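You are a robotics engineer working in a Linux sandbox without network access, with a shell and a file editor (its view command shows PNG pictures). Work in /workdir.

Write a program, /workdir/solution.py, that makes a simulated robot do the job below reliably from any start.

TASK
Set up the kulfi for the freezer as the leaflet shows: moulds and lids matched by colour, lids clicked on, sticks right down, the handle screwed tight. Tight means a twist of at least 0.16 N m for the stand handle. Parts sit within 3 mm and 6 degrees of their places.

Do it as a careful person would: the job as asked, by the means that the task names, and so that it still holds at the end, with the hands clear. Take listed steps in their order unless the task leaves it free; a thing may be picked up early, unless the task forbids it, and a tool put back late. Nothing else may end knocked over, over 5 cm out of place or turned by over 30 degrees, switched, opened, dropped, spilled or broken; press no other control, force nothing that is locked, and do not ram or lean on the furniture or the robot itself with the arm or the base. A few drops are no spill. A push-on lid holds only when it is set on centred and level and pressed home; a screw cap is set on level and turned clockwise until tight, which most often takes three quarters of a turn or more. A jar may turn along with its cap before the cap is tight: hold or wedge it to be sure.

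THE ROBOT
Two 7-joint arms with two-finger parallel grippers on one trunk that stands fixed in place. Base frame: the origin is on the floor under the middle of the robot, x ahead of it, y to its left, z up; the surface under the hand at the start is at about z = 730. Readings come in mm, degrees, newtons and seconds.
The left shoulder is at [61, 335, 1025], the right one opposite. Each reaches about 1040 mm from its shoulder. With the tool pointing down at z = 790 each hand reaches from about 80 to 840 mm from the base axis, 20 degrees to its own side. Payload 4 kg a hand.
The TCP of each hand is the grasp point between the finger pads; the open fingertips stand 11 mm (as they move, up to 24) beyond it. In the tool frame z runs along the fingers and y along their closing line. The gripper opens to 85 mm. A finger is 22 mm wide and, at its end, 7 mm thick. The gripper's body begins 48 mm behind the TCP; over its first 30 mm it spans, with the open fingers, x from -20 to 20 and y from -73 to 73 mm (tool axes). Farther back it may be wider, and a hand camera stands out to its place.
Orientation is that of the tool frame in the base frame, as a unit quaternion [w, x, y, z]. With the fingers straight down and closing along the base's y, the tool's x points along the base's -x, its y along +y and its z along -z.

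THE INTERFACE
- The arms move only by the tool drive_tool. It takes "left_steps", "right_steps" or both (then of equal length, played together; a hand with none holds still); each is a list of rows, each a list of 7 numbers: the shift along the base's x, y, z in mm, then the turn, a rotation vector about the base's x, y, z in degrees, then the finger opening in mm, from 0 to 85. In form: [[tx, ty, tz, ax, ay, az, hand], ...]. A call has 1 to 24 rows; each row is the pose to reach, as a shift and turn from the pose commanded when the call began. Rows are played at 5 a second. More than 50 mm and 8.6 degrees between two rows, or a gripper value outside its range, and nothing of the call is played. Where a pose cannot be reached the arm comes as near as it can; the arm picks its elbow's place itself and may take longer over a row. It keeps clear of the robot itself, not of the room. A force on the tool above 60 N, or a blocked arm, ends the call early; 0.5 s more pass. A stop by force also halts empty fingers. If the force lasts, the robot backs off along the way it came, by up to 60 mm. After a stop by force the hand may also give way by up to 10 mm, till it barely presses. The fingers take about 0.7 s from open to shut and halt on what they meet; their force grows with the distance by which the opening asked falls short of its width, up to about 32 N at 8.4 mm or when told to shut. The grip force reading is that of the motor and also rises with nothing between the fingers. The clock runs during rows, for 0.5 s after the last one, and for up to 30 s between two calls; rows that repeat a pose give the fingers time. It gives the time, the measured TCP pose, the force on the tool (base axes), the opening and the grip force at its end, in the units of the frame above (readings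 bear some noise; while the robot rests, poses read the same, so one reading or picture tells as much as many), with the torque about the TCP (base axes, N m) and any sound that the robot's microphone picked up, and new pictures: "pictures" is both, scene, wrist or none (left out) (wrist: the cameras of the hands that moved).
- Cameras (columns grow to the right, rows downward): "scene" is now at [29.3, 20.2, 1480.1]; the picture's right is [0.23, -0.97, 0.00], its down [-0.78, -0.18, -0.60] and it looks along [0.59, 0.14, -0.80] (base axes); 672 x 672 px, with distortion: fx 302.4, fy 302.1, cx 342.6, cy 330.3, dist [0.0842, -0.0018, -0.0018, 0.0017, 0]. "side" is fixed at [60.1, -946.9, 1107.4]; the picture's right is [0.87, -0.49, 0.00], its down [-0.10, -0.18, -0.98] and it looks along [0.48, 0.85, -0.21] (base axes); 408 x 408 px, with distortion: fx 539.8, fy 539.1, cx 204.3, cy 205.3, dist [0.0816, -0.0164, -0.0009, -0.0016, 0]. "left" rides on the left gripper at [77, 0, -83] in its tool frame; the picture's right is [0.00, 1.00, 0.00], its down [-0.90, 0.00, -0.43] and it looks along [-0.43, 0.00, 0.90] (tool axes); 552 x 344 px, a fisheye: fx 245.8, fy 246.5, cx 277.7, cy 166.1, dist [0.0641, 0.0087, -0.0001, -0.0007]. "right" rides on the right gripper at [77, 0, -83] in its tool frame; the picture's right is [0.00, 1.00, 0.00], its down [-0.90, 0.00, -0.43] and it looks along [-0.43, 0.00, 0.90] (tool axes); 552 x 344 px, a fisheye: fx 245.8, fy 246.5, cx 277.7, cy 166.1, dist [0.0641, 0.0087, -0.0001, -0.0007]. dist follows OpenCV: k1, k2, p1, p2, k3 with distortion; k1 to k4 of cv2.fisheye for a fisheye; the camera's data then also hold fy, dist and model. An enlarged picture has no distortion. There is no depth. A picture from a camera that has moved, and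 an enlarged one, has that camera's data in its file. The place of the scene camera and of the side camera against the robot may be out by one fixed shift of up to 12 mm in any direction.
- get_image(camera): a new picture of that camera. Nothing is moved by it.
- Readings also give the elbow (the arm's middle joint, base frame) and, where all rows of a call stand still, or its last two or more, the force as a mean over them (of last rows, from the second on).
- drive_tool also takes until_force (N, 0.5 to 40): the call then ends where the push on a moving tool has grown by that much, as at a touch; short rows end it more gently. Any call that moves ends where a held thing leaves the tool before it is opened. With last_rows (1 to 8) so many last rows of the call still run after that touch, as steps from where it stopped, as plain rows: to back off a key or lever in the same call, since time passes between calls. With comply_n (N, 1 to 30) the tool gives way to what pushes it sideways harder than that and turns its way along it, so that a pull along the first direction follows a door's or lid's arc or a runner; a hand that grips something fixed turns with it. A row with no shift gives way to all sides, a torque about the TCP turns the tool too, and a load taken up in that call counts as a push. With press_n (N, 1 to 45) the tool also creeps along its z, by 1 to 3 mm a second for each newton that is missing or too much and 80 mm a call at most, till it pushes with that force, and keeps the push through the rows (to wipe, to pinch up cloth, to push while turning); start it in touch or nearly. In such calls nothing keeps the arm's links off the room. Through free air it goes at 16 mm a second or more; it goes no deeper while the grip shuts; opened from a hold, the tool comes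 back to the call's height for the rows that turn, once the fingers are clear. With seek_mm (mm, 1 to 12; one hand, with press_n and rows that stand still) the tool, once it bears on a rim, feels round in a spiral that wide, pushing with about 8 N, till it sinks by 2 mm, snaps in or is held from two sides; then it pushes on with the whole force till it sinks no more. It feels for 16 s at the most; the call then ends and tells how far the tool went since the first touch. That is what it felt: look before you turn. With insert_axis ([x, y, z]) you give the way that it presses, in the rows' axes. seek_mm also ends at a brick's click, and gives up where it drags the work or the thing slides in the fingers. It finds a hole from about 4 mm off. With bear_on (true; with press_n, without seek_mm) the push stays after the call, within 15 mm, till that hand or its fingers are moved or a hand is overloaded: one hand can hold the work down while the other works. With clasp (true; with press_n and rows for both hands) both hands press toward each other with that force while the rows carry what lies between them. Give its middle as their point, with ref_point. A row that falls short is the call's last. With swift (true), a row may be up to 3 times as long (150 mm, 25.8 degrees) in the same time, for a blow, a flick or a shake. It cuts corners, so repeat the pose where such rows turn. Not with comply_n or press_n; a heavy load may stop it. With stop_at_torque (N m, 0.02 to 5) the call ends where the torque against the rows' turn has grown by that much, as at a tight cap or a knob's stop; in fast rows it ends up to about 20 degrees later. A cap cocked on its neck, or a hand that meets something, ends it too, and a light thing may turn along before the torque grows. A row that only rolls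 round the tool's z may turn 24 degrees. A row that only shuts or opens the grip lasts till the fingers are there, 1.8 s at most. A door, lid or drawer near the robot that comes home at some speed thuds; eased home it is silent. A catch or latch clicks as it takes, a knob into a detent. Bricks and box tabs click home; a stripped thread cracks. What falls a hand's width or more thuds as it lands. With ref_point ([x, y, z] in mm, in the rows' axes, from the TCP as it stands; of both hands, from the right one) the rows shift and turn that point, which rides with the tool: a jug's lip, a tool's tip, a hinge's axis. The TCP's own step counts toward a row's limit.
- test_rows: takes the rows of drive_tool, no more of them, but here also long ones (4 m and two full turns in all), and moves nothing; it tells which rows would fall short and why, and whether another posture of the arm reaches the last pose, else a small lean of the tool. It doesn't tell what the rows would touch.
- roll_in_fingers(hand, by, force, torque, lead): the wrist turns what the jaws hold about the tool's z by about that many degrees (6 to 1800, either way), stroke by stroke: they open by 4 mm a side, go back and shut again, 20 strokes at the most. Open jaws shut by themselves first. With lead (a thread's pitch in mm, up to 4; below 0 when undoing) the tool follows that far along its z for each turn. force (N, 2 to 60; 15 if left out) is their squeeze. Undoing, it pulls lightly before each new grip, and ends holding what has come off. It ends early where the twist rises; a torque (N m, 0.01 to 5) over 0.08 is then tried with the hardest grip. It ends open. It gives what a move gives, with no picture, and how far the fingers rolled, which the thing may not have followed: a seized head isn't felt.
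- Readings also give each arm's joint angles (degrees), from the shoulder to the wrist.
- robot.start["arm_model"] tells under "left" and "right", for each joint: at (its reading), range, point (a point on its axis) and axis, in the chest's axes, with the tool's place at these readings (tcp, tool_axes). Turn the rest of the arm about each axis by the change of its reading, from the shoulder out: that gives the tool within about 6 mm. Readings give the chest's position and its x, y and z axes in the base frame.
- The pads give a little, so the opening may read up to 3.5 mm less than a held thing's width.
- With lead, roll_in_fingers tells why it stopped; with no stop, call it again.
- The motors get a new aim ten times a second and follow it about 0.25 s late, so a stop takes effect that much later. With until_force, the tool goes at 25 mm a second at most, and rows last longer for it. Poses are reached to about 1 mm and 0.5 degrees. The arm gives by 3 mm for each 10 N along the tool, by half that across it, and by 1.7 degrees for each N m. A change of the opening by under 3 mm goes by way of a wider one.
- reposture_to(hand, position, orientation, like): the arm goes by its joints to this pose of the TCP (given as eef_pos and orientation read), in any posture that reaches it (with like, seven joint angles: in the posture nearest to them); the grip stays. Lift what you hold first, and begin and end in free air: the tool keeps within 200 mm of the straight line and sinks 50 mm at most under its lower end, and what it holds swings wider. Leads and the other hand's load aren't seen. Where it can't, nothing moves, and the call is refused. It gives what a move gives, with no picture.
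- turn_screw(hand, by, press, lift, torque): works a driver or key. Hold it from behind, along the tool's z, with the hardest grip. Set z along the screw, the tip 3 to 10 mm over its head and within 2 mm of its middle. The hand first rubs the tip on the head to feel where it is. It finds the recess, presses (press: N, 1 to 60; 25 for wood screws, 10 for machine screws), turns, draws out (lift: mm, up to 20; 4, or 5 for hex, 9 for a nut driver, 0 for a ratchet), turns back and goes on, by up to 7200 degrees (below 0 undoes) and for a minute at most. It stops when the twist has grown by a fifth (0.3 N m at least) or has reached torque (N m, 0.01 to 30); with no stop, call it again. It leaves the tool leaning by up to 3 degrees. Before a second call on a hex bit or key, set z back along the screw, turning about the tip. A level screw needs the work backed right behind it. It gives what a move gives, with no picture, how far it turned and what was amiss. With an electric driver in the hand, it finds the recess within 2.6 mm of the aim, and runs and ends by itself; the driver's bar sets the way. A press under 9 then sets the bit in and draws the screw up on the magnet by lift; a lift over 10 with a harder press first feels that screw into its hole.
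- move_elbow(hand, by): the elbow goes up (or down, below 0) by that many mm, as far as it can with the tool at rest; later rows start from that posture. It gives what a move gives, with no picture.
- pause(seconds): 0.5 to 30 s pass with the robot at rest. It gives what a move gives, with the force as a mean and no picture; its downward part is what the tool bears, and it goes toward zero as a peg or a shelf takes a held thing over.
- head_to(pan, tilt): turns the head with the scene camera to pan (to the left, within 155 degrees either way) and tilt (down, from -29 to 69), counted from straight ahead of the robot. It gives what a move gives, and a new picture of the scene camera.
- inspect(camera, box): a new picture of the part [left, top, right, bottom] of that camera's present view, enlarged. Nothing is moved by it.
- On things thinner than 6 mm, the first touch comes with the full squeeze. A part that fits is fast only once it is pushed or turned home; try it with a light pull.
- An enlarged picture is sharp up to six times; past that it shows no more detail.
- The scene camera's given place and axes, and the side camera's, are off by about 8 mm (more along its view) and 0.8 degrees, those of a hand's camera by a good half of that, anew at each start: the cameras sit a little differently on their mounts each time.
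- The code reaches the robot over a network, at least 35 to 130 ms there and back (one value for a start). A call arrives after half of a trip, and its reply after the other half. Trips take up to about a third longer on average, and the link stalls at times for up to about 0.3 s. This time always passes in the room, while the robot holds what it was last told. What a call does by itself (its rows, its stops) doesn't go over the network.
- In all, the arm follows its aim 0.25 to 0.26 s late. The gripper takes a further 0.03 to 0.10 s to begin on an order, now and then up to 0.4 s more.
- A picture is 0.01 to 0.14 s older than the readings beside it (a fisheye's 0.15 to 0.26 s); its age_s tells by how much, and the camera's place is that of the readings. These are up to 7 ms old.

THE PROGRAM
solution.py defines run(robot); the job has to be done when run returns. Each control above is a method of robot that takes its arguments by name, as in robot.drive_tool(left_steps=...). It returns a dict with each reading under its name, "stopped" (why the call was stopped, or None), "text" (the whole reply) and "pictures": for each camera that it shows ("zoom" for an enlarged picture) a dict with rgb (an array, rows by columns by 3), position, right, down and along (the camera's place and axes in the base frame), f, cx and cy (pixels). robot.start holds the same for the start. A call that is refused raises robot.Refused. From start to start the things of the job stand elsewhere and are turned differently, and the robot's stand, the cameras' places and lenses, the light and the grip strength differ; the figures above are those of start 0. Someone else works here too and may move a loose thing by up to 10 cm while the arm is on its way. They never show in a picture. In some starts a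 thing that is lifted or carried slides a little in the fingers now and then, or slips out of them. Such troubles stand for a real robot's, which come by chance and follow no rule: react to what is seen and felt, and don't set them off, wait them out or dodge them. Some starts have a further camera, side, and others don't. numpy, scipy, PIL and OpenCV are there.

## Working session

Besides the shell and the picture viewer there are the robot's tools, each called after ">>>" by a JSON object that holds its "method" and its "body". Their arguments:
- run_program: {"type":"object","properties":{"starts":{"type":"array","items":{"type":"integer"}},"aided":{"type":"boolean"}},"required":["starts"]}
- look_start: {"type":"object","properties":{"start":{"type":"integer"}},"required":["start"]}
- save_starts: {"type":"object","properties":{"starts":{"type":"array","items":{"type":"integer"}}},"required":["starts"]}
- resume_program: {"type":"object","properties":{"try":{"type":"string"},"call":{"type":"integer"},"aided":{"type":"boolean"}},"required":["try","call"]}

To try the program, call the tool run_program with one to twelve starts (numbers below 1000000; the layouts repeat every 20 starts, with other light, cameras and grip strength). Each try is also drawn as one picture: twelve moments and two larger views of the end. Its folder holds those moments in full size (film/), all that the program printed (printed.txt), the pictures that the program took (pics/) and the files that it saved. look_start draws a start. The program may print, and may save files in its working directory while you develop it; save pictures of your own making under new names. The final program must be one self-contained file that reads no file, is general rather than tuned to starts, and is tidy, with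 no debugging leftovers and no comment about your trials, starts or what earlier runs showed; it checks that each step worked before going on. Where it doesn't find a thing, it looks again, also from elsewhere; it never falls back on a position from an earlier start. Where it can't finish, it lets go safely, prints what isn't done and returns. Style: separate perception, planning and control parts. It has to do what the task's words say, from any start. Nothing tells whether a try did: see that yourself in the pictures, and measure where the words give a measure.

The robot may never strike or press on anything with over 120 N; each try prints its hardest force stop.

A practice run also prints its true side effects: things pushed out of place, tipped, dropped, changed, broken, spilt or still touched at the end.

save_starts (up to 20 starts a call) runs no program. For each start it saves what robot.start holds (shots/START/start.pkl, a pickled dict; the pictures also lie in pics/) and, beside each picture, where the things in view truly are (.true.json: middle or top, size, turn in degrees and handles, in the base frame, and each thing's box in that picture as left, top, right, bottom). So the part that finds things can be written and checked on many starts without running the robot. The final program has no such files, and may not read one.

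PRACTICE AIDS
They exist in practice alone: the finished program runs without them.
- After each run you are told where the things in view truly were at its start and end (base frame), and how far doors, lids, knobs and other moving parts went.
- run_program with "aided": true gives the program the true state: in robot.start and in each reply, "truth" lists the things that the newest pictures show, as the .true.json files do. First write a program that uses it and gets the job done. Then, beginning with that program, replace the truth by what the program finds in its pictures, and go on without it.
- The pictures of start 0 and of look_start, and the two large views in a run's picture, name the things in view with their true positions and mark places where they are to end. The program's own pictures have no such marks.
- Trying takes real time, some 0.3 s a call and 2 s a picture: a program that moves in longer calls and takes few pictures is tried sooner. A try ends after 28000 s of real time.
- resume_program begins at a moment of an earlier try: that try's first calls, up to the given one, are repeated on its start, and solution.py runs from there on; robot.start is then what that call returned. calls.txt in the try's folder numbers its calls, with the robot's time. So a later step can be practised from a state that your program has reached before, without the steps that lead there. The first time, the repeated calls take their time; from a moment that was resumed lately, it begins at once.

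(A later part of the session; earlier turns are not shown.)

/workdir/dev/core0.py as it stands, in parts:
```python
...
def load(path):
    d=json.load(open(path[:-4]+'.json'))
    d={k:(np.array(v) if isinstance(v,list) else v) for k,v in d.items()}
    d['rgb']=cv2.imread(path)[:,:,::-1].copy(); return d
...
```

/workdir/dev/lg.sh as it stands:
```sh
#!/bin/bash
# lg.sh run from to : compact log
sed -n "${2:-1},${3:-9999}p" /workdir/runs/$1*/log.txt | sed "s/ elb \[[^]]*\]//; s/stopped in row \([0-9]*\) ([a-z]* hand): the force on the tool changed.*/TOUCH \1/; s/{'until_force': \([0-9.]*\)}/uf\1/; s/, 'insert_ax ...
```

View /workdir/dev/v/a.png

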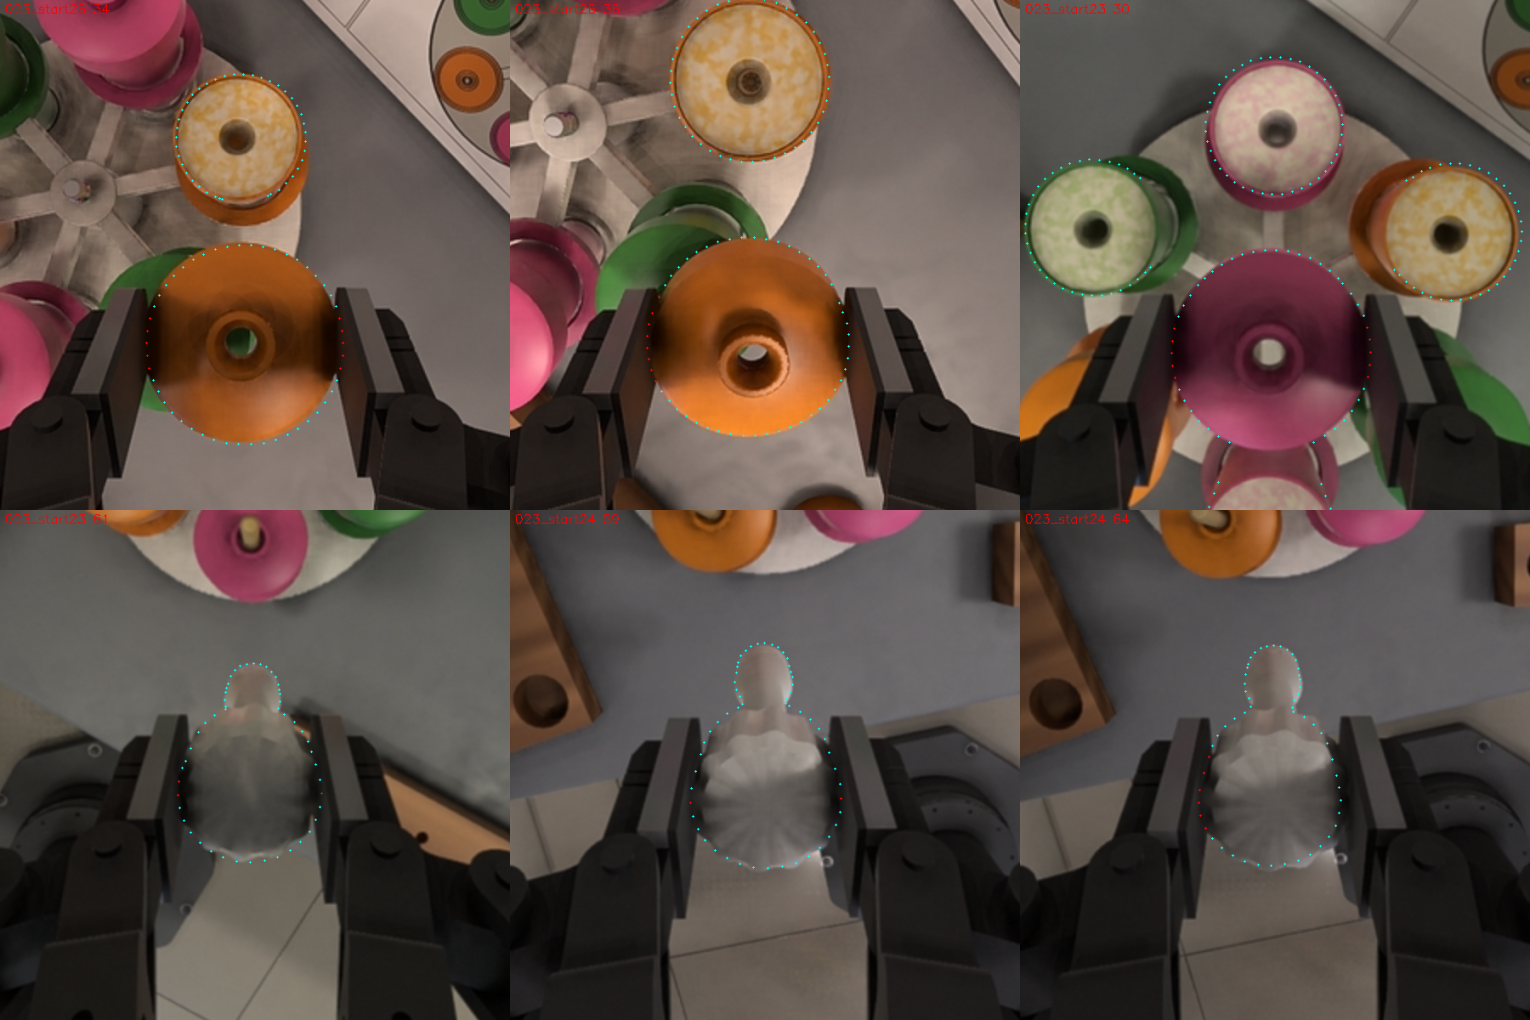

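```bash
cd /workdir; python3 - <<'EOF'
import pickle,numpy as np
np.set_printoptions(suppress=True,precision=0,linewidth=200)
for i in range(20):
    s=pickle.load(open(f'shots/{i}/start.pkl','rb'))
    print(i,np.array(s['left_joint angles']),np.array(s['left_eef_pos']),'|',np.array(s['right_joint angles']),np.array(s['right_eef_pos']))
np.set_printoptions(precision=2)
for k in ('left','right'):
    m=s['arm_model'][k]; print(k,m['range']); print(np.c_[m['at'],m['point'],m['axis']])
EOF
grep "drive r" runs/023_start27/log.txt | sed 's/.*-> \(\[[^]]*\]\).*\(elb \[[^]]*\]\).*/\1 \2/'
```

```text
0 [  9.  19. -26.  85.   8.  78. 145.] [ 440.  134. 1053.] | [-30.  33. -69.  86.  31.  82. 140.] [ 485. -246. 1031.]
1 [-27.  23. -53.  85.  18.  81. 154.] [ 474.  265. 1061.] | [ -6.  32. -46.  76.  22.  81. 142.] [ 518. -166. 1029.]
2 [ 19.  24. -22.  80.   9.  78. 140.] [ 454.   76. 1033.] | [  28.   40.   68.   80.  -37.   84. -141.] [ 556. -401.  996.]
3 [ 23.  29. -20.  82.  10.  71. 136.] [458.  45. 986.] | [-38.  39. -64.  87.  35.  77. 151.] [ 524. -344.  979.]
4 [ -9.  35. -50.  82.  27.  75. 138.] [516. 169. 983.] | [-21.  33. -62.  81.  29.  83. 140.] [ 500. -212. 1034.]
5 [-15.  38. -62.  80.  33.  81. 134.] [ 514.  176. 1004.] | [-47.  36. -88.  90.  36.  88. 139.] [ 451. -304. 1054.]
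6 [ -1.  29. -34.  76.  16.  80. 147.] [ 517.  167. 1032.] | [-26.  32. -62.  87.  28.  79. 142.] [ 489. -236. 1018.]
7 [  7.  23. -34.  81.  13.  80. 139.] [ 447.  107. 1053.] | [-24.  28. -53.  90.  23.  73. 148.] [ 482. -250. 1003.]
8 [ -4.  19. -22.  84.   7.  78. 162.] [ 486.  242. 1051.] | [ -1.  18. -38.  82.  11.  83. 144.] [ 435. -149. 1081.]
9 [-31.  31. -50.  82.  24.  78. 161.] [ 527.  339. 1014.] | [ -5.  30. -41.  77.  20.  80. 144.] [ 516. -169. 1025.]
10 [  0.  34. -41.  72.  22.  82. 141.] [ 527.  134. 1027.] | [-32.  33. -70.  88.  31.  80. 140.] [ 480. -254. 1021.]
11 [ 10.  20. -28.  78.   9.  84. 143.] [ 445.  117. 1079.] | [-16.  16. -49.  88.  12.  82. 145.] [ 421. -186. 1076.]
12 [  0.  30. -34.  77.  17.  77. 146.] [ 520.  157. 1013.] | [-14.  32. -50.  85.  24.  75. 142.] [ 505. -201.  997.]
13 [ -3.  33. -41.  79.  22.  76. 142.] [520. 156. 996.] | [-16.  29. -52.  80.  23.  82. 144.] [ 503. -207. 1042.]
14 [-16.  30. -53.  79.  24.  82. 144.] [ 503.  206. 1044.] | [-18.  31. -55.  81.  25.  81. 142.] [ 502. -207. 1033.]
15 [  0.  19. -36.  87.  11.  78. 143.] [ 436.  144. 1049.] | [-26.  27. -54.  91.  23.  73. 148.] [ 479. -255. 1001.]
16 [-20.  22. -40.  93.  15.  70. 156.] [ 474.  266. 1000.] | [-10.  32. -47.  81.  24.  77. 141.] [ 514. -178. 1005.]
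17 [-13.  30. -45.  88.  22.  71. 145.] [503. 206. 981.] | [-14.  31. -50.  83.  24.  77. 143.] [ 506. -199. 1008.]
18 [-16.  19. -35.  86.  11.  78. 160.] [ 475.  264. 1049.] | [-25.  40. -64.  81.  36.  81. 141.] [ 535. -251.  995.]
19 [-13.  26. -38.  90.  16.  70. 152.] [491. 232. 992.] | [ -3.  20. -41.  87.  14.  78. 141.] [ 436. -146. 1046.]
left [[-175.0, 175.0], [-126.0, 126.0], [-175.0, 175.0], [2.0, 145.0], [-175.0, 175.0], [-117.0, 117.0], [-175.0, 175.0]]
[[ -13.15   60.    330.   -128.4     0.      0.     -1.  ]
 [  25.53   58.8   335.2     0.     -0.23    0.97    0.  ]
 [ -38.12  145.6   362.1   189.8     0.42    0.1     0.9 ]
 [  89.89  231.6   377.    381.4     0.36    0.89   -0.27]
 [  16.37  402.8   279.7   312.7     0.83   -0.44   -0.34]
 [  70.22  490.9   233.    277.      0.47    0.88   -0.  ]
 [ 152.15  490.9   232.6   109.5     0.     -0.     -1.  ]]
right [[-175.0, 175.0], [-126.0, 126.0], [-175.0, 175.0], [2.0, 145.0], [-175.0, 175.0], [-117.0, 117.0], [-175.0, 175.0]]
[[  -3.31   60.   -330.   -128.4     0.      0.      1.  ]
 [  20.27   59.7  -335.4     0.      0.06    1.      0.  ]
 [ -41.24  132.1  -345.9   197.4    -0.35    0.02   -0.94]
 [  87.08  201.2  -345.1   396.2    -0.57    0.79    0.23]
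 [  13.52  355.7  -211.8   353.4    -0.76   -0.62    0.21]
 [  77.74  436.   -146.5   330.9    -0.63    0.78   -0.  ]
 [ 140.95  435.9  -146.3   163.4    -0.      0.      1.  ]]
[ 404.5 -427.  1114.4   -7.    24.    -0.2] elb [ -26 -488 1407]
[ 399.7 -431.1 1120.     0.2   25.2   -0.1] elb [ -33 -517 1390]
[ 630.  -248.3 1090.8    0.     7.8   -0.1] elb [ 329 -415 1334]
[ 520.5 -157.6 1130.4   -0.    31.9    0.1] elb [ 139 -382 1436]
[ 589.   -71.3 1096.5    0.1   15.7   -0.1] elb [ 372 -339 1306]
```

```bash
cd /workdir; for r in 023_start23 023_start24 023_start26; do grep ">> pick" runs/$r/log.txt | sed 's/.*>> pick \(.\)[a-z]* \([a-z ]*\)(\([-0-9]*\)[.0-9]*,\([-0-9]*\).* s\([0-9.]*\)) \[.* \([-0-9.]*\) *\([0-9]*\)\. *0\. *\]/\1:\2(\3,\4)s\5 l\7/' | tr '\n' ';'; echo; done; grep -h "fit \[[0-9]*\] stick" runs/023_start23/log.txt | cut -c1-110; n=$(grep -n "LOOK 50" runs/023_start23/log.txt | cut -d: -f1); dev/lg.sh 023_start23 $((n-1)) $((n+8)) | grep drive
```

```text
r:orange mould(546,180)s0.87 l;l:green mould(637,255)s0.90 l;l:pink mould(718,331)s0.89 l;l:green mould(548,257)s0.85 l;l:pink mould(598,429)s0.88 l;l:orange mould(718,247)s0.95 l;r:orange lid(681,-206)s0.95 l;r:green lid(704,-295)s0.94 l;r:pink lid(752,-113)s0.93 l;r:pink lid(672,-116)s0.92 l;r:orange lid(831,-183)s0.96 l;r:green lid(924,-275)s0.90 l;l:stick(544,-118)s0.79 l;l:stick(547,-155)s0.84 l;l:stick(549,-191)s0.89 l;l:stick(552,-226)s0.86 l;r:stick(558,-298)s0.87 l;r:stick(555,-262)s0.89 l;r:handle(542,-20)s0.92 l;
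l:green mould(773,462)s0.91 l;l:orange mould(693,357)s0.89 l;l:pink mould(630,638)s0.85 l;l:green mould(594,422)s0.90 l;l:pink mould(583,500)s0.84 l;l:orange mould(604,345)s0.87 l;l:pink lid(705,46)s0.89 l;l:pink lid(781,28)s0.94 l;l:orange lid(688,-33)s0.94 l;l:green lid(764,-147)s0.96 l;l:orange lid(812,-48)s0.96 l;r:green lid(915,-52)s0.94 l;l:stick(598,-50)s0.79 l;l:stick(603,-15)s0.78 l;l:stick(608,20)s0.77 l;l:stick(593,-86)s0.82 l;l:stick(589,-122)s0.83 l;l:stick(583,-158)s0.85 l;l:handle(589,216)s0.78 l;
l:green mould(717,402)s0.91 l;l:orange mould(753,292)s0.92 l;l:pink mould(547,494)s0.88 l;l:green mould(557,361)s0.88 l;l:pink mould(765,558)s0.86 l;l:orange mould(557,283)s0.90 l;l:pink lid(634,-13)s0.93 l;l:pink lid(746,-20)s0.95 l;l:green lid(689,-194)s0.93 l;r:green lid(845,-163)s0.96 l;r:orange lid(833,-80)s0.96 l;
 365.7    fit [38] stick(544.6,-120.5,735.7 t2.1 s1.00) moved [ 0.1 -1.1  0.1] axis [ 2.  -0.8]
 387.4    fit [41] stick(547.7,-156.4,735.2 t2.3 s0.99) moved [ 0.5 -0.6 -0. ] axis [ 2.  -1.2]
 408.0    fit [44] stick(550.3,-190.9,735.4 t2.1 s1.00) moved [ 0.5 -1.6  0.1] axis [ 2.  -0.7]
 429.1    fit [47] stick(555.6,-223.8,735.4 t3.1 s0.97) moved [6.7 2.  0. ] axis [-1.5 -2.7]
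 453.5    fit [50] stick(547.0,-307.2,734.9 t3.3 s0.96) moved [ -3.3 -11.8  -0.3] axis [1.  3.2]
 479.6    fit [55] stick(541.5,-261.9,735.4 t3.8 s1.00) moved [-4.1  0.6 -0.1] axis [ 3.3 -2. ]
 453.5 drive r 14 -> [ 559.6 -300.8 910.1 64.2 10.2 -0. ] miss [ 1.3 -1.8 -1.9] gap 21.5 F [ 0.5 -0.2 -0.3] Tz -0.01
 456.4 drive r 6 uf6 -> [ 549.4 -302.4 858.1 64.2 10.1 0.1] miss [-1.2 -0.1 -0.5] gap 21.5 F [ 0.4 -0.2 0.1] Tz -0.02
 457.4 drive r 1 -> [ 549.5 -302.5 858.3 64.2 10.1 -0.1] miss [-0.9 0.1 -0.6] gap 6.2 F [ 0.3 -0.8 -0.1] Tz 0.01
 461.0 drive r 15 -> [628.1 -0.2 979.7 30.4 13.3 -0.2] miss [-2.7 1.8 -2.2] gap 6.2 F [-0.1 0.5 0.1] Tz -0.02
```

```bash
cd /workdir/dev; wc -l src/*; cat src/10_head.py src/20_perception.py
```

```text
  163 src/10_head.py
  440 src/20_perception.py
  211 src/30_planning.py
  130 src/40_control.py
  291 src/50_job.py
 1235 total
"""Sets up the kulfi moulds for the freezer: moulds, lids, sticks, then the handle.

Lengths are in mm, angles in degrees and forces in N, in the base frame unless said otherwise.
A pose of a hand is the array (x, y, z, yaw, lean, roll): at yaw 0 its camera is on the far
side, and lean tips the fingers from straight down toward the camera's side.
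"""
from dataclasses import dataclass, field, replace

import cv2
import numpy as np
from scipy.optimize import least_squares, linear_sum_assignment
from scipy.spatial.transform import Rotation

# ======================================================================================
# The parts and the gripper
# ======================================================================================

TABLE = 730.0
UP = np.array([0.0, 0.0, 1.0])
COLOURS = ("green", "orange", "pink")           # round the stand, anticlockwise, twice
SIDES = ("left", "right")
STEPS = ("mould", "lid", "stick", "handle")     # in the leaflet's order

# Every part is round. Its section is a polygon of (radius, height), anticlockwise.
SECTIONS = {kind: np.array(corners, float) for kind, corners in {
    "base": [(0, 0), (90, 0), (90, 4), (0, 4)],
    "ring": [(18.5, 0), (25.9, 0), (25.9, 4.9), (19.5, 4.9)],
    "mould": [(0, 0), (12.7, 0), (20.7, 88), (0, 88)],
    "filling": [(0, 85), (19, 85), (19, 86), (0, 86)],
    "lid": [(0, 0), (24, 0), (24, 11), (7.8, 14), (7.8, 19), (0, 19)],
    "stick": [(0, 0), (2.1, 0.6), (3, 2.5), (3, 122.5), (2.1, 124.4), (0, 125)],
    "handle": [(0, 0), (11, 0), (11, 22), (7, 30), (7, 98), (15.4, 100), (15.4, 118), (0, 118)],
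}.items()}
SLOT_RADIUS = 63.0                              # from the stand's middle to a ring's
STUD_TOP = 68.0                                 # heights are above the table
RACK_HEIGHT = 30.0
RACK_FLOOR = 5.0
SEATS = {"ring": 50.6, "mould": 5.0, "lid": 82.8, "stick": 30.0, "handle": 55.0}


class Trouble(Exception):
    """A step did not work out."""


def unit(vector):
    return vector / np.maximum(np.linalg.norm(vector, axis=-1, keepdims=True), 1e-9)


def bearing(degrees):
    return np.array([np.cos(np.radians(degrees)), np.sin(np.radians(degrees)), 0.0])


def turn_by(rotation_vector):
    return Rotation.from_rotvec(rotation_vector, degrees=True).as_matrix()


def apart(a, b):
    """Distance between two points as seen from above."""
    return float(np.hypot(a[0] - b[0], a[1] - b[1]))


def tool_axes(pose):
    """The tool's axes, as columns."""
    angles = [pose[3], -pose[4], pose[5]]
    return Rotation.from_euler("ZYX", angles, degrees=True).as_matrix() * [1, -1, -1]


@dataclass(eq=False)
class Part:
    kind: str
    colour: str
    foot: np.ndarray
    axes: np.ndarray = field(default_factory=lambda: np.eye(3))
    score: float = 0.0

    @property
    def axis(self):
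        return self.axes[:, 2]

    @property
    def radius(self):
        return SECTIONS[self.kind][:, 0].max()

    @property
    def length(self):
        return SECTIONS[self.kind][:, 1].max()

    @property
    def tilt(self):
        return float(np.degrees(np.arccos(np.clip(self.axis[2], -1, 1))))

    @property
    def name(self):
        return f"{self.colour} {self.kind}" if self.colour in COLOURS else self.kind

    def at(self, height):
        return self.foot + height * self.axis

    def moved(self, shift, rotation=np.eye(3), pivot=np.zeros(3)):
        foot = pivot + rotation @ (self.foot - pivot) + shift
        return replace(self, foot=foot, axes=rotation @ self.axes)

    def contains(self, points):
        section = SECTIONS[self.kind]
        height = (points - self.foot) @ self.axis
        radius = np.linalg.norm(points - self.foot - height[..., None] * self.axis, axis=-1)
        outer = np.interp(height, section[1:-1, 1], section[1:-1, 0], left=-1, right=-1)
        return (radius < outer) & (radius >= section[0, 0])


@dataclass
class Stand:
    middle: np.ndarray
    yaw: float
    slots: list = field(default_factory=lambda: [[] for _ in range(6)])     # the kinds in each
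    has_handle: bool = False

    def seat(self, kind, slot):
        """A part in its place."""
        if kind == "handle":
            return Part(kind, "white", self.middle + SEATS[kind] * UP)
        foot = self.middle + SLOT_RADIUS * bearing(self.yaw + 60 * slot) + SEATS[kind] * UP
        return Part(kind, "straw" if kind == "stick" else COLOURS[slot % 3], foot)

    def frame(self):
        return [Part("base", "white", self.middle)] + [self.seat("ring", k) for k in range(6)]

    def contents(self):
        parts = [self.seat(kind, k) for k in range(6) for kind in self.slots[k]]
        return parts + [self.seat("handle", None)] * self.has_handle

    def vacancies(self, kind):
        """The slots that still lack a part of this kind."""
        if kind == "handle":
            return [] if self.has_handle else [None]
        return [slot for slot in range(6) if kind not in self.slots[slot]]

    def follow(self, base):
        """Takes over the place of the base, as fitted from frame()."""
        self.middle = base.foot
        self.yaw += float(np.degrees(np.arctan2(base.axes[1, 0], base.axes[0, 0])))


def fingertip(gap):
    """How far the fingertips stand beyond the TCP at this opening."""
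    return float(np.interp(gap, [0, 30, 48, 60, 85], [23.9, 23.4, 21.1, 18.9, 10.8]))


def gripper_boxes(gap):
    """The gripper and the wrist as boxes (low corner, high corner) in the tool frame."""
    tip, inner = fingertip(gap), gap / 2
    finger = [(11, inner, inner + 7.5, tip - 38, tip),
              (11, inner + 7.5, inner + 13, tip - 38, tip - 18),
              (11, inner + 13, inner + 20, tip - 38, tip - 28),
              (14, inner, inner + 30, tip - 46, tip - 38),
              (20, inner, max(inner + 32, 55), -78, tip - 46)]
    boxes = [((-x, y0, z0), (x, y1, z1)) for x, y0, y1, z0, z1 in finger]
    boxes += [((-x, -y1, z0), (x, -y0, z1)) for x, y0, y1, z0, z1 in finger]
    boxes += [((-38, -42, -140), (38, 42, -62)), ((-46, -46, -350), (46, 46, -140)),
              ((38, -25, -115), (100, 25, -68)), ((46, -45, -178), (85, 45, -138))]
    return np.array(boxes, float)


# ======================================================================================
# Perception: parts are found by laying their outlines over the hand cameras' pictures
# ======================================================================================

def tint(rgb, colour):
    """How strongly each pixel shows a colour; a step of one is a clear edge."""
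    red, green, blue = np.moveaxis(rgb, -1, 0)
    total = red + green + blue + 20
    if colour == "pink":
        return (red + blue - 2 * green) / total / 0.2
    if colour == "green":
        return (2 * green - red - blue) / total / 0.2
    if colour == "orange":
        return np.minimum(red - blue, 2.5 * (green - blue)) / total / 0.17
    if colour == "straw":
        return np.minimum(1.6 * green - blue - 0.6 * red, 4 * (red - green)) / total / 0.05
    return np.log(np.minimum(green, 1.3 * blue) + 15) / 0.3


def sample(image, pixels):
    flat = np.asarray(pixels, np.float32).reshape(-1, pixels.shape[-2], 2)
    values = cv2.remap(image, flat, None, cv2.INTER_LINEAR, borderMode=cv2.BORDER_REPLICATE)
    return values.reshape(pixels.shape[:-1] + image.shape[2:])


class Camera:
    """A hand's camera: its lens, its given place on the tool, and the error of that place."""

    def __init__(self, picture, pose):
        axes = tool_axes(pose)
        self.lens = picture
        self.offset = (picture["position"] - pose[:3]) @ axes
        self.axes = np.array([picture["right"], picture["down"], picture["along"]]) @ axes
        self.error = np.zeros(6)                # shift and turn, in the camera's own axes

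    def box_round(self, pose, centre, radius):
        """The square of the fisheye picture that shows a ball."""
        ray = self.axes @ ((centre - pose[:3]) @ tool_axes(pose) - self.offset)
        angle = np.arctan2(np.hypot(*ray[:2]), ray[2])
        bent = angle * (1 + np.polyval([*self.lens["dist"][::-1], 0], angle ** 2))
        middle = self.lens["f"] * bent * unit(ray[:2]) + [self.lens["cx"], self.lens["cy"]]
        size = np.array(self.lens["rgb"].shape[1::-1]) - 1
        half = min(self.lens["f"] * np.arctan(radius / np.linalg.norm(ray)), size.min() / 2)
        middle = np.clip(middle, half, size - half)
        return [int(edge) for edge in (*(middle - half), *(middle + half))]


class View:
    """An enlarged picture of a hand's camera, with the hand's state when it was taken."""

    def __init__(self, picture, camera, pose, gap):
        self.picture, self.camera, self.pose, self.gap = picture, camera, pose, gap
        self.rgb = cv2.GaussianBlur(picture["rgb"].astype(np.float32), (0, 0), 0.6)
        self.tints = {}

    def tint(self, colour):
        if colour not in self.tints:
            self.tints[colour] = tint(self.rgb, colour).astype(np.float32)
        return self.tints[colour]

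    def optics(self, error=None):
        """The camera's true place, and the matrix that takes a ray to a pixel."""
        error = self.camera.error if error is None else error
        picture = self.picture
        axes = np.array([picture["right"], picture["down"], picture["along"]])
        lens = np.array([[picture["f"], 0, picture["cx"]], [0, picture["f"], picture["cy"]], UP])
        return picture["position"] + error[:3] @ axes, lens @ turn_by(error[3:]).T @ axes

    @property
    def eye(self):
        return self.optics()[0]

    def project(self, points, error=None):
        eye, matrix = self.optics(error)
        rays = (points - eye) @ matrix.T
        return rays[..., :2] / np.maximum(rays[..., 2:], 1.0)

    def in_frame(self, pixels):
        return ((pixels > 3) & (pixels < np.array(self.rgb.shape[1::-1]) - 4)).all(-1)

    def behind_fingers(self, points):
        axes = tool_axes(self.pose)
        eye = (self.eye - self.pose[:3]) @ axes
        rays = (points - self.eye) @ axes + 1e-9
        fingers = gripper_boxes(self.gap)[:10] + np.array([-1.0, 1.0])[:, None] * [1.2, 0.3, 1.2]
        times = (fingers - eye)[None] / rays[:, None, None]
        enter, leave = times.min(2).max(2), times.max(2).min(2)
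        return ((enter < leave) & (enter < 1.02) & (leave > 0)).any(1)


def silhouette(part, eye, spacing):
    """Points where rays from the eye graze the part, and the outward direction at each."""
    section = SECTIONS[part.kind]
    sides = np.roll(section, -1, 0) - section
    normals = unit(sides[:, ::-1] * [1, -1])
    local = (eye - part.foot) @ part.axes
    distance, azimuth = max(np.hypot(*local[:2]), 1e-6), np.arctan2(local[1], local[0])
    rows = []                                   # radius, height, angle, normal in the section
    for i, (radius, height) in enumerate(section):
        before, after = normals[i - 1], normals[i]
        if radius > 0 and before[0] * after[1] > before[1] * after[0]:
            count = max(8, int(2 * np.pi * radius / spacing))
            angle = np.linspace(0, 2 * np.pi, count, endpoint=False)
            ray = np.c_[distance * np.cos(angle - azimuth) - radius, np.full(count, local[2] - height)]
            normal = unit(np.abs(ray @ after)[:, None] * before + np.abs(ray @ before)[:, None] * after)
            rim = np.c_[np.tile((radius, height), (count, 1)), angle, normal]
            rows.append(rim[(ray @ before > 0) != (ray @ after > 0)])
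        if after[0] > 1e-6:
            cosine = (radius - after[1] * (local[2] - height) / after[0]) / distance
            ray = unit(np.array([np.sqrt(max(distance ** 2 - radius ** 2, 0)), local[2] - height]))
            count = int(np.linalg.norm(sides[i]) * max(ray[0], 0.3) / spacing + 0.5)
            for sign in (-1, 1) if abs(cosine) < 1 and count else ():
                line = section[i] + np.outer((np.arange(count) + 0.5) / count, sides[i])
                rows.append(np.c_[line, np.tile((azimuth + sign * np.arccos(cosine), *after), (count, 1))])
    radius, height, angle, outward, upward = np.concatenate(rows).T
    cos, sin = np.cos(angle), np.sin(angle)
    points = np.c_[radius * cos, radius * sin, height] @ part.axes.T + part.foot
    return points, np.c_[outward * cos, outward * sin, upward] @ part.axes.T


def outline(part, eye, spacing, others=(), floor=-np.inf):
    """The silhouette, less what is hidden and what stands against its own colour."""
    points, normals = silhouette(part, eye, spacing)
    steps = np.r_[-90:-20:5, -20:20:1.5, 20:120:4]
    rays = (points + 0.8 * normals)[:, None] + unit(eye - points)[:, None] * steps[:, None]
    keep = points[:, 2] > floor
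    for other in (part, *others):
        span = steps > (-np.inf if other.colour == part.colour else 0)
        keep &= ~other.contains(rays[:, span]).any(1)
    return points[keep], normals[keep]


def scan(view, part, shifts, reach, others=(), floor=-np.inf):
    """For each shift of the part, how much of its outline shows (nan where out of sight).

    reach is how far inside and outside of the outline the colours are compared.
    """
    eye, matrix = view.optics()
    points, normals = outline(part, eye, min(5.0, part.radius), others, floor)
    seen = view.in_frame(view.project(points)) & ~view.behind_fingers(points)
    if seen.sum() < max(6, 0.4 * len(points)):
        return np.full(len(shifts), np.nan)
    moves = (shifts @ matrix.T).astype(np.float32)[:, None]
    levels = []
    for offset in (-reach, -min(reach, 0.7), reach):
        rays = ((points + offset * normals - eye)[seen] @ matrix.T).astype(np.float32) + moves
        levels.append(sample(view.tint(part.colour), rays[..., :2] / rays[..., 2:]))
    contrast = np.clip(np.maximum(levels[0], levels[1]) - levels[2], -0.3, 1)
    rightward = normals[seen] @ np.cross(part.axis, eye - part.foot) > 0
    halves = [contrast[:, half].mean(1) for half in (rightward, ~rightward) if half.any()]
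    return 0.5 * contrast.mean(1) + 0.5 * np.min(halves, 0)


def find_edges(view, colour, points, normals, window):
    """Looks across an outline for the part's edge: pixels, directions, and which were found."""
    pixels = view.project(points)
    along = view.project(points + 0.01 * np.cross(normals, unit(points - view.eye))) - pixels
    across = unit(along[:, ::-1] * [1, -1])
    across *= np.sign(((view.project(points + 0.01 * normals) - pixels) * across).sum(1))[:, None]
    offsets = np.arange(-window - 3, window + 3.1, 0.5)
    lines = pixels[:, None] + across[:, None] * offsets[:, None]
    rgb, level = sample(view.rgb, lines), sample(view.tint(colour), lines)
    jump = np.linalg.norm(rgb[:, :-6] - rgb[:, 6:], axis=2) / (rgb[:, :-6] + rgb[:, 6:] + 40).mean(2)
    strength = level[:, :-6] - level[:, 6:] + jump * (2.0 if colour in COLOURS else 5.0)
    if colour == "white":
        strength = np.maximum(strength, jump * 6.0)
    offsets, strength = offsets[6:-6], strength[:, 3:-3]
    best = (strength * (1 - 0.4 * (offsets / window) ** 2)).argmax(1)
    slope = np.linalg.norm(rgb[:, 2:] - rgb[:, :-2], axis=2) ** 2
    near = np.take_along_axis(slope, best[:, None] + np.arange(2, 9), 1) + 1e-6
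    place = offsets[best] + near @ np.linspace(-1.5, 1.5, 7) / near.sum(1)
    return pixels + across * place[:, None], across, strength.max(1) > 0.45


def fit(views, parts, freedom, others=(), floor=-np.inf, pivot=None, calibrate=False,
        windows=(8, 4, 2.5)):
    """Moves the parts, as one body, till their outlines lie on the pictures' edges.

    Each row of freedom is a way in which they may move, as a shift and a turn about the pivot
    of the size to be expected. With calibrate the camera's error is fitted too. Returns the
    parts, each scored by the share of its visible outline that lies on an edge.
    """
    pivot = parts[0].foot if pivot is None else pivot
    camera, count = views[0].camera, len(freedom)
    values = np.zeros(count + 6 * calibrate)

    def motion(x):
        twist = x[:count] @ freedom
        return twist[:3], turn_by(twist[3:])

    def misses(x, marks):
        shift, rotation = motion(x)
        error = camera.error + x[count:] * [6, 6, 10, 1, 1, 1] if calibrate else None
        return [((view.project((points - pivot) @ rotation.T + pivot + shift, error) - edges)
                 * across).sum(1) for view, _, points, edges, across in marks]

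    for window in windows:
        shift, rotation = motion(values)
        placed = [part.moved(shift, rotation, pivot) for part in parts]
        marks, expected = [], np.zeros(len(parts))
        for view in views:
            for i, part in enumerate(placed):
                rest = [other for other in (*placed, *others) if other is not part]
                points, normals = outline(part, view.eye, min(1.5, part.radius / 3), rest, floor)
                seen = view.in_frame(view.project(points)) & ~view.behind_fingers(points)
                if seen.any():
                    edges, across, found = find_edges(view, part.colour, points[seen], normals[seen], window)
                    home = (points[seen] - pivot - shift) @ rotation + pivot
                    marks.append((view, i, home[found], edges[found], across[found]))
                    expected[i] += seen.sum()
        if not marks:
            return [replace(part, score=0.0) for part in parts]
        scale = window / 4

        def residuals(x):
            miss = np.concatenate(misses(x, marks)) / scale
            return np.r_[np.sign(miss) * np.sqrt(np.log1p(miss ** 2)), 2 * x]

        values = least_squares(residuals, values, max_nfev=15).x
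        if calibrate:
            camera.error = camera.error + values[count:] * [6, 6, 10, 1, 1, 1]
            values[count:] = 0
    hits = np.zeros(len(parts))
    for (view, i, *_), miss in zip(marks, misses(values, marks)):
        pixel_size = np.linalg.norm(parts[i].foot - view.eye) / view.picture["f"]
        slack = 1.0 if parts[i].kind == "handle" else 0.35
        hits[i] += (np.abs(miss) < max(1.2, slack / pixel_size)).sum()
    return [replace(part.moved(*motion(values), pivot), score=hit / max(total, 25))
            for part, hit, total in zip(parts, hits, expected)]


def freedom_of(*sizes, axes=np.eye(3)):
    """Shifts along and turns about the given axes, of these six sizes (0: not free)."""
    ways = np.kron(np.eye(2), axes.T) * np.array(sizes, float)[:, None]
    return ways[np.array(sizes) > 0]


def grid(xs, ys):
    return np.stack([*np.meshgrid(xs, ys, indexing="ij"), np.zeros((len(xs), len(ys)))], -1)


def score_map(views, part, places, floor=-np.inf):
    """How well the part would explain the pictures at each place of a grid."""
    total, weight = np.zeros(places.shape[:2]), np.full(places.shape[:2], 0.2)
    step = places[1, 0, 0] - places[0, 0, 0]
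    size = int(50 / step)
    for i in range(0, places.shape[0], size):
        for j in range(0, places.shape[1], size):
            tile = np.s_[i:i + size, j:j + size]
            middle = places[tile].mean((0, 1))
            shifts = (places[tile] - middle).reshape(-1, 3)
            here = part.moved(middle)
            for view in views:
                if view.in_frame(view.project(here.at(0.8 * part.length))):
                    scores = scan(view, here, shifts, min(step, 2.6), floor=floor)
                    if np.isfinite(scores[0]):
                        total[tile] += scores.reshape(total[tile].shape)
                        weight[tile] += 1
    return total / weight


def peaks(scores, places, least, spacing):
    """The best places of a score map, best first."""
    scores, found = scores.copy(), []
    while scores.max() > least and len(found) < 20:
        best = np.unravel_index(scores.argmax(), scores.shape)
        found.append((places[best], scores[best]))
        scores[np.linalg.norm(places - places[best], axis=-1) < spacing] = 0
    return found


def hidden_below(part):
    """The height under which a standing part may be hidden by a rack."""
    return TABLE + RACK_HEIGHT + 2 if part.kind in ("mould", "stick", "handle") else -np.inf


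def fit_standing(views, part, others=()):
    """Fits a part that stands on the table or in a rack."""
    rise, tilt = {"mould": (3, 0), "lid": (0.5, 0), "stick": (1, 2), "handle": (2, 1)}[part.kind]
    return fit(views, [part], freedom_of(4, 4, rise, tilt, tilt, 0), others, hidden_below(part),
               pivot=part.at(part.length), windows=(6, 4, 2.5))[0]


def find_stand(views, stand, places):
    """Searches a grid of places, at every turn, for the six rings or what stands in them."""
    tops = [stand.seat((["ring"] + kinds[:2])[-1], slot) for slot, kinds in enumerate(stand.slots)]
    tops = [replace(top, foot=top.foot * UP) for top in tops]
    step = places[1, 0, 0] - places[0, 0, 0]
    best = (0.0, None, 0.0)
    for view in views:
        maps = {name: cv2.dilate(score_map([view], top, places, floor=top.at(top.length - 25)[2]),
                                 np.ones((3, 3)))
                for name, top in {top.name: top for top in tops}.items()}
        for yaw in range(0, 360, 3):
            offsets = [np.round(SLOT_RADIUS * bearing(yaw + 60 * k)[:2] / step) for k in range(6)]
            total = np.mean([np.roll(maps[top.name], -offset.astype(int), (0, 1))
                             for top, offset in zip(tops, offsets)], 0)
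            total = cv2.GaussianBlur(total, (0, 0), 0.8)
            if total.max() > best[0]:
                best = (total.max(), places[np.unravel_index(total.argmax(), total.shape)], yaw)
    if best[0] < 0.45:
        raise Trouble("the stand is not in sight")
    stand.middle, stand.yaw = best[1] + TABLE * UP, float(best[2])


def fit_stand(views, stand, others=(), calibrate=False, windows=(12, 6, 3, 2.5)):
    """Fits the stand's base and rings, and takes the result over if it is a good one."""
    frame = fit(views, stand.frame(), freedom_of(5, 5, 0, 0, 0, 4), [*stand.contents(), *others],
                calibrate=calibrate, windows=windows)
    scores = sorted(part.score for part in frame)
    if np.mean(scores[-3:]) < 0.5:
        return False
    stand.follow(frame[0])
    return True


def find_standing(views, stand, board, places):
    """The parts that the stand still lacks, as far as they stand on the table or in the racks."""
    wanted = [stand.seat(kind, slot).name for kind in STEPS for slot in stand.vacancies(kind)]
    found = []

    def take(part, scores, least):
        fitted = []
        for place, score in peaks(scores, places, least, max(2 * part.radius, 22)):
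            here = part.moved(place)
            taken = np.r_[columns_of([*found, stand.frame()[0]])[:, :3], board[:, :3]]
            if (np.hypot(*(taken[:, :2] - place[:2]).T) > taken[:, 2] + part.radius - 14).all():
                here = fit_standing(views, here, [*found, *stand.frame(), *stand.contents()])
                fitted.append(replace(here, score=(here.score + score) / 2))
        fitted.sort(key=lambda other: -other.score)
        found.extend(other for other in fitted[:wanted.count(part.name)] if other.score > least + 0.15)

    for lid in (Part("lid", colour, TABLE * UP) for colour in COLOURS):
        if lid.name in wanted:
            take(lid, score_map(views, lid, places), 0.55)
    foot = (TABLE + RACK_FLOOR / 2) * UP
    if stand.vacancies("mould"):
        filled = score_map(views, Part("filling", "white", foot), places)
        moulds = [Part("mould", colour, foot) for colour in COLOURS]
        walls = [cv2.dilate(score_map(views, mould, places, hidden_below(mould)), np.ones((3, 3)))
                 for mould in moulds]
        for mould, wall in zip(moulds, walls):
            take(mould, (wall >= np.max(walls, 0)) * (0.6 * filled + 0.4 * wall), 0.52)
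    handle = Part("handle", "white", foot)
    take(handle, score_map(views, handle, places, hidden_below(handle)), 0.45)
    stick = Part("stick", "straw", (TABLE + RACK_FLOOR) * UP)
    take(stick, score_map(views, stick, places, TABLE + 70), 0.4)
    return found


def find_board(views, stand, places):
    """The leaflet, as upright columns (x, y, radius, top): a wide pale area that leans back."""
    lightest = np.full(places.shape[:2], np.inf)
    for view in views:
        pixels = view.project(places + TABLE * UP)
        level = np.where(view.in_frame(pixels), sample(view.tint("white"), pixels), np.nan)
        ahead = places[..., 0] > stand.middle[0] - SLOT_RADIUS
        lightest = np.fmin(lightest, level - np.nanpercentile(level[ahead], 25))
    pale = (lightest > 1.2) & np.isfinite(lightest) & (places[..., 0] > stand.middle[0])
    pale &= np.linalg.norm((places - stand.middle)[..., :2], axis=-1) > 105
    step = places[1, 0, 0] - places[0, 0, 0]
    count, labels, stats, _ = cv2.connectedComponentsWithStats(pale.astype(np.uint8))
    if count < 2 or stats[1:, cv2.CC_STAT_AREA].max() * step ** 2 < 10000:
        return np.zeros((0, 4))
    board = labels == 1 + stats[1:, cv2.CC_STAT_AREA].argmax()
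    board = np.maximum.accumulate(board, 0)
    depth = np.cumsum(board, 0) * step
    every = np.s_[::int(15 / step), ::int(15 / step)]
    keep = board[every] & (depth[every] < 150)
    tops = TABLE + np.minimum(20 + 2.4 * depth[every][keep], 280)
    return np.c_[places[every][keep][:, :2], np.full(len(tops), 11.0), tops]


def find_near(view, part, others, floor=-np.inf, radius=10):
    """Shifts a part to the best match within a few mm, as a start for a fit."""
    span = np.arange(-radius, radius + 0.1)
    shifts = grid(span, span).reshape(-1, 3)
    scores = scan(view, part, shifts, 1.5, others, floor)
    if not np.isfinite(scores[0]):
        return part
    return part.moved(shifts[np.argmax(scores - 0.005 * np.linalg.norm(shifts, axis=1))])


def squared_up(part, pose, height):
    """The part as the pads leave it when they close on it at this height: midway between them."""
    across, pivot = tool_axes(pose)[:, 1], part.at(height)
    rotation = turn_by(np.degrees(part.axis @ across) * unit(np.cross(across, part.axis)))
    return part.moved(across * (across @ (pose[:3] - pivot)), rotation, pivot)


def find_held(view, part, grip_point, others):
    """The pose of a part in the fingers. It counts as slid only if that fits clearly better."""
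    axes = tool_axes(view.pose)

    def settle(guess):
        swing = 8 if part.kind == "lid" else 1.5
        return fit([view], [guess], freedom_of(2, 1, 2, 1, swing, 0, axes=axes), others,
                   pivot=grip_point, windows=(7, 4, 2.5, 2.5))[0]

    best = settle(part)
    if best.score > 0.85:
        return best
    span = np.arange(-12, 12.1, 1.2)
    shifts = grid(span, span).reshape(-1, 3) @ axes[:, [0, 2, 1]].T
    guesses, step = [], min(5.0, 200 / part.length)
    for swing in step * np.arange(-int(25 / step), int(25 / step) + 1):
        swung = part.moved(0, turn_by(swing * axes[:, 1]), grip_point)
        scores = np.nan_to_num(scan(view, swung, shifts, 1.5, others))
        scores -= 0.005 * (np.linalg.norm(shifts, axis=1) + abs(swing))
        guesses.append(replace(swung.moved(shifts[scores.argmax()]), score=scores.max()))
    guesses.sort(key=lambda guess: -guess.score)
    slid = max(map(settle, guesses[:5]), key=lambda guess: guess.score)
    return slid if slid.score > best.score + 0.1 else best


def find_tip(view, stick, grip_point):
    """The pose of a held stick, from where its rounded end stands out against what is behind."""
    axes = tool_axes(view.pose)
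    guesses = [stick.moved(0, turn_by(swing * axes[:, 1] + skew * axes[:, 0]), grip_point)
               for swing in np.arange(-18, 18.1, 0.2) for skew in np.arange(-1, 1.1, 0.2)]
    ends = np.array([guess.at(2.5) for guess in guesses])
    ahead = unit(np.cross(axes[:, 1], ends - view.eye))[:, None]
    angles = np.radians([-90, -90, -90, -55, -20, 0, 20, 55, 90, 90, 90])[:, None]
    back = np.array([7, 4, 1, 0, 0, 0, 0, 0, 1, 4, 7])[:, None]
    outward = np.cos(angles) * ahead + np.sin(angles) * axes[:, 1]
    inside, outside = (view.project(ends[:, None] - back * ahead + radius * outward)
                       for radius in (2.0, 4.2))
    colours, beyond = (np.log(sample(view.rgb, pixels) + 12) for pixels in (inside, outside))
    contrast = np.linalg.norm(colours - beyond, axis=2)
    unevenness = np.linalg.norm(colours - np.median(colours, 1, keepdims=True), axis=2)
    evidence = np.tanh(contrast / 0.35) - np.tanh(unevenness / 0.5)
    scores = np.min([evidence[:, group].mean(1) for group in (np.s_[:4], np.s_[4:7], np.s_[7:])], 0)
    red, green, blue = np.median(colours, 1).T
    scores *= view.in_frame(outside).all(1) & (red > green + 0.05) & (green > blue + 0.1) & (green > 3.9)
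    ranks = scores - 0.004 * np.linalg.norm(ends - stick.at(2.5), axis=1)
    best = ranks.argmax()
    near = (np.linalg.norm(ends - ends[best], axis=1) < 1.5) & (scores >= scores[best] - 0.1)
    middle = np.linalg.norm(ends - ends[near].mean(0), axis=1).argmin()
    return replace(guesses[middle], score=float(scores[best]))
```

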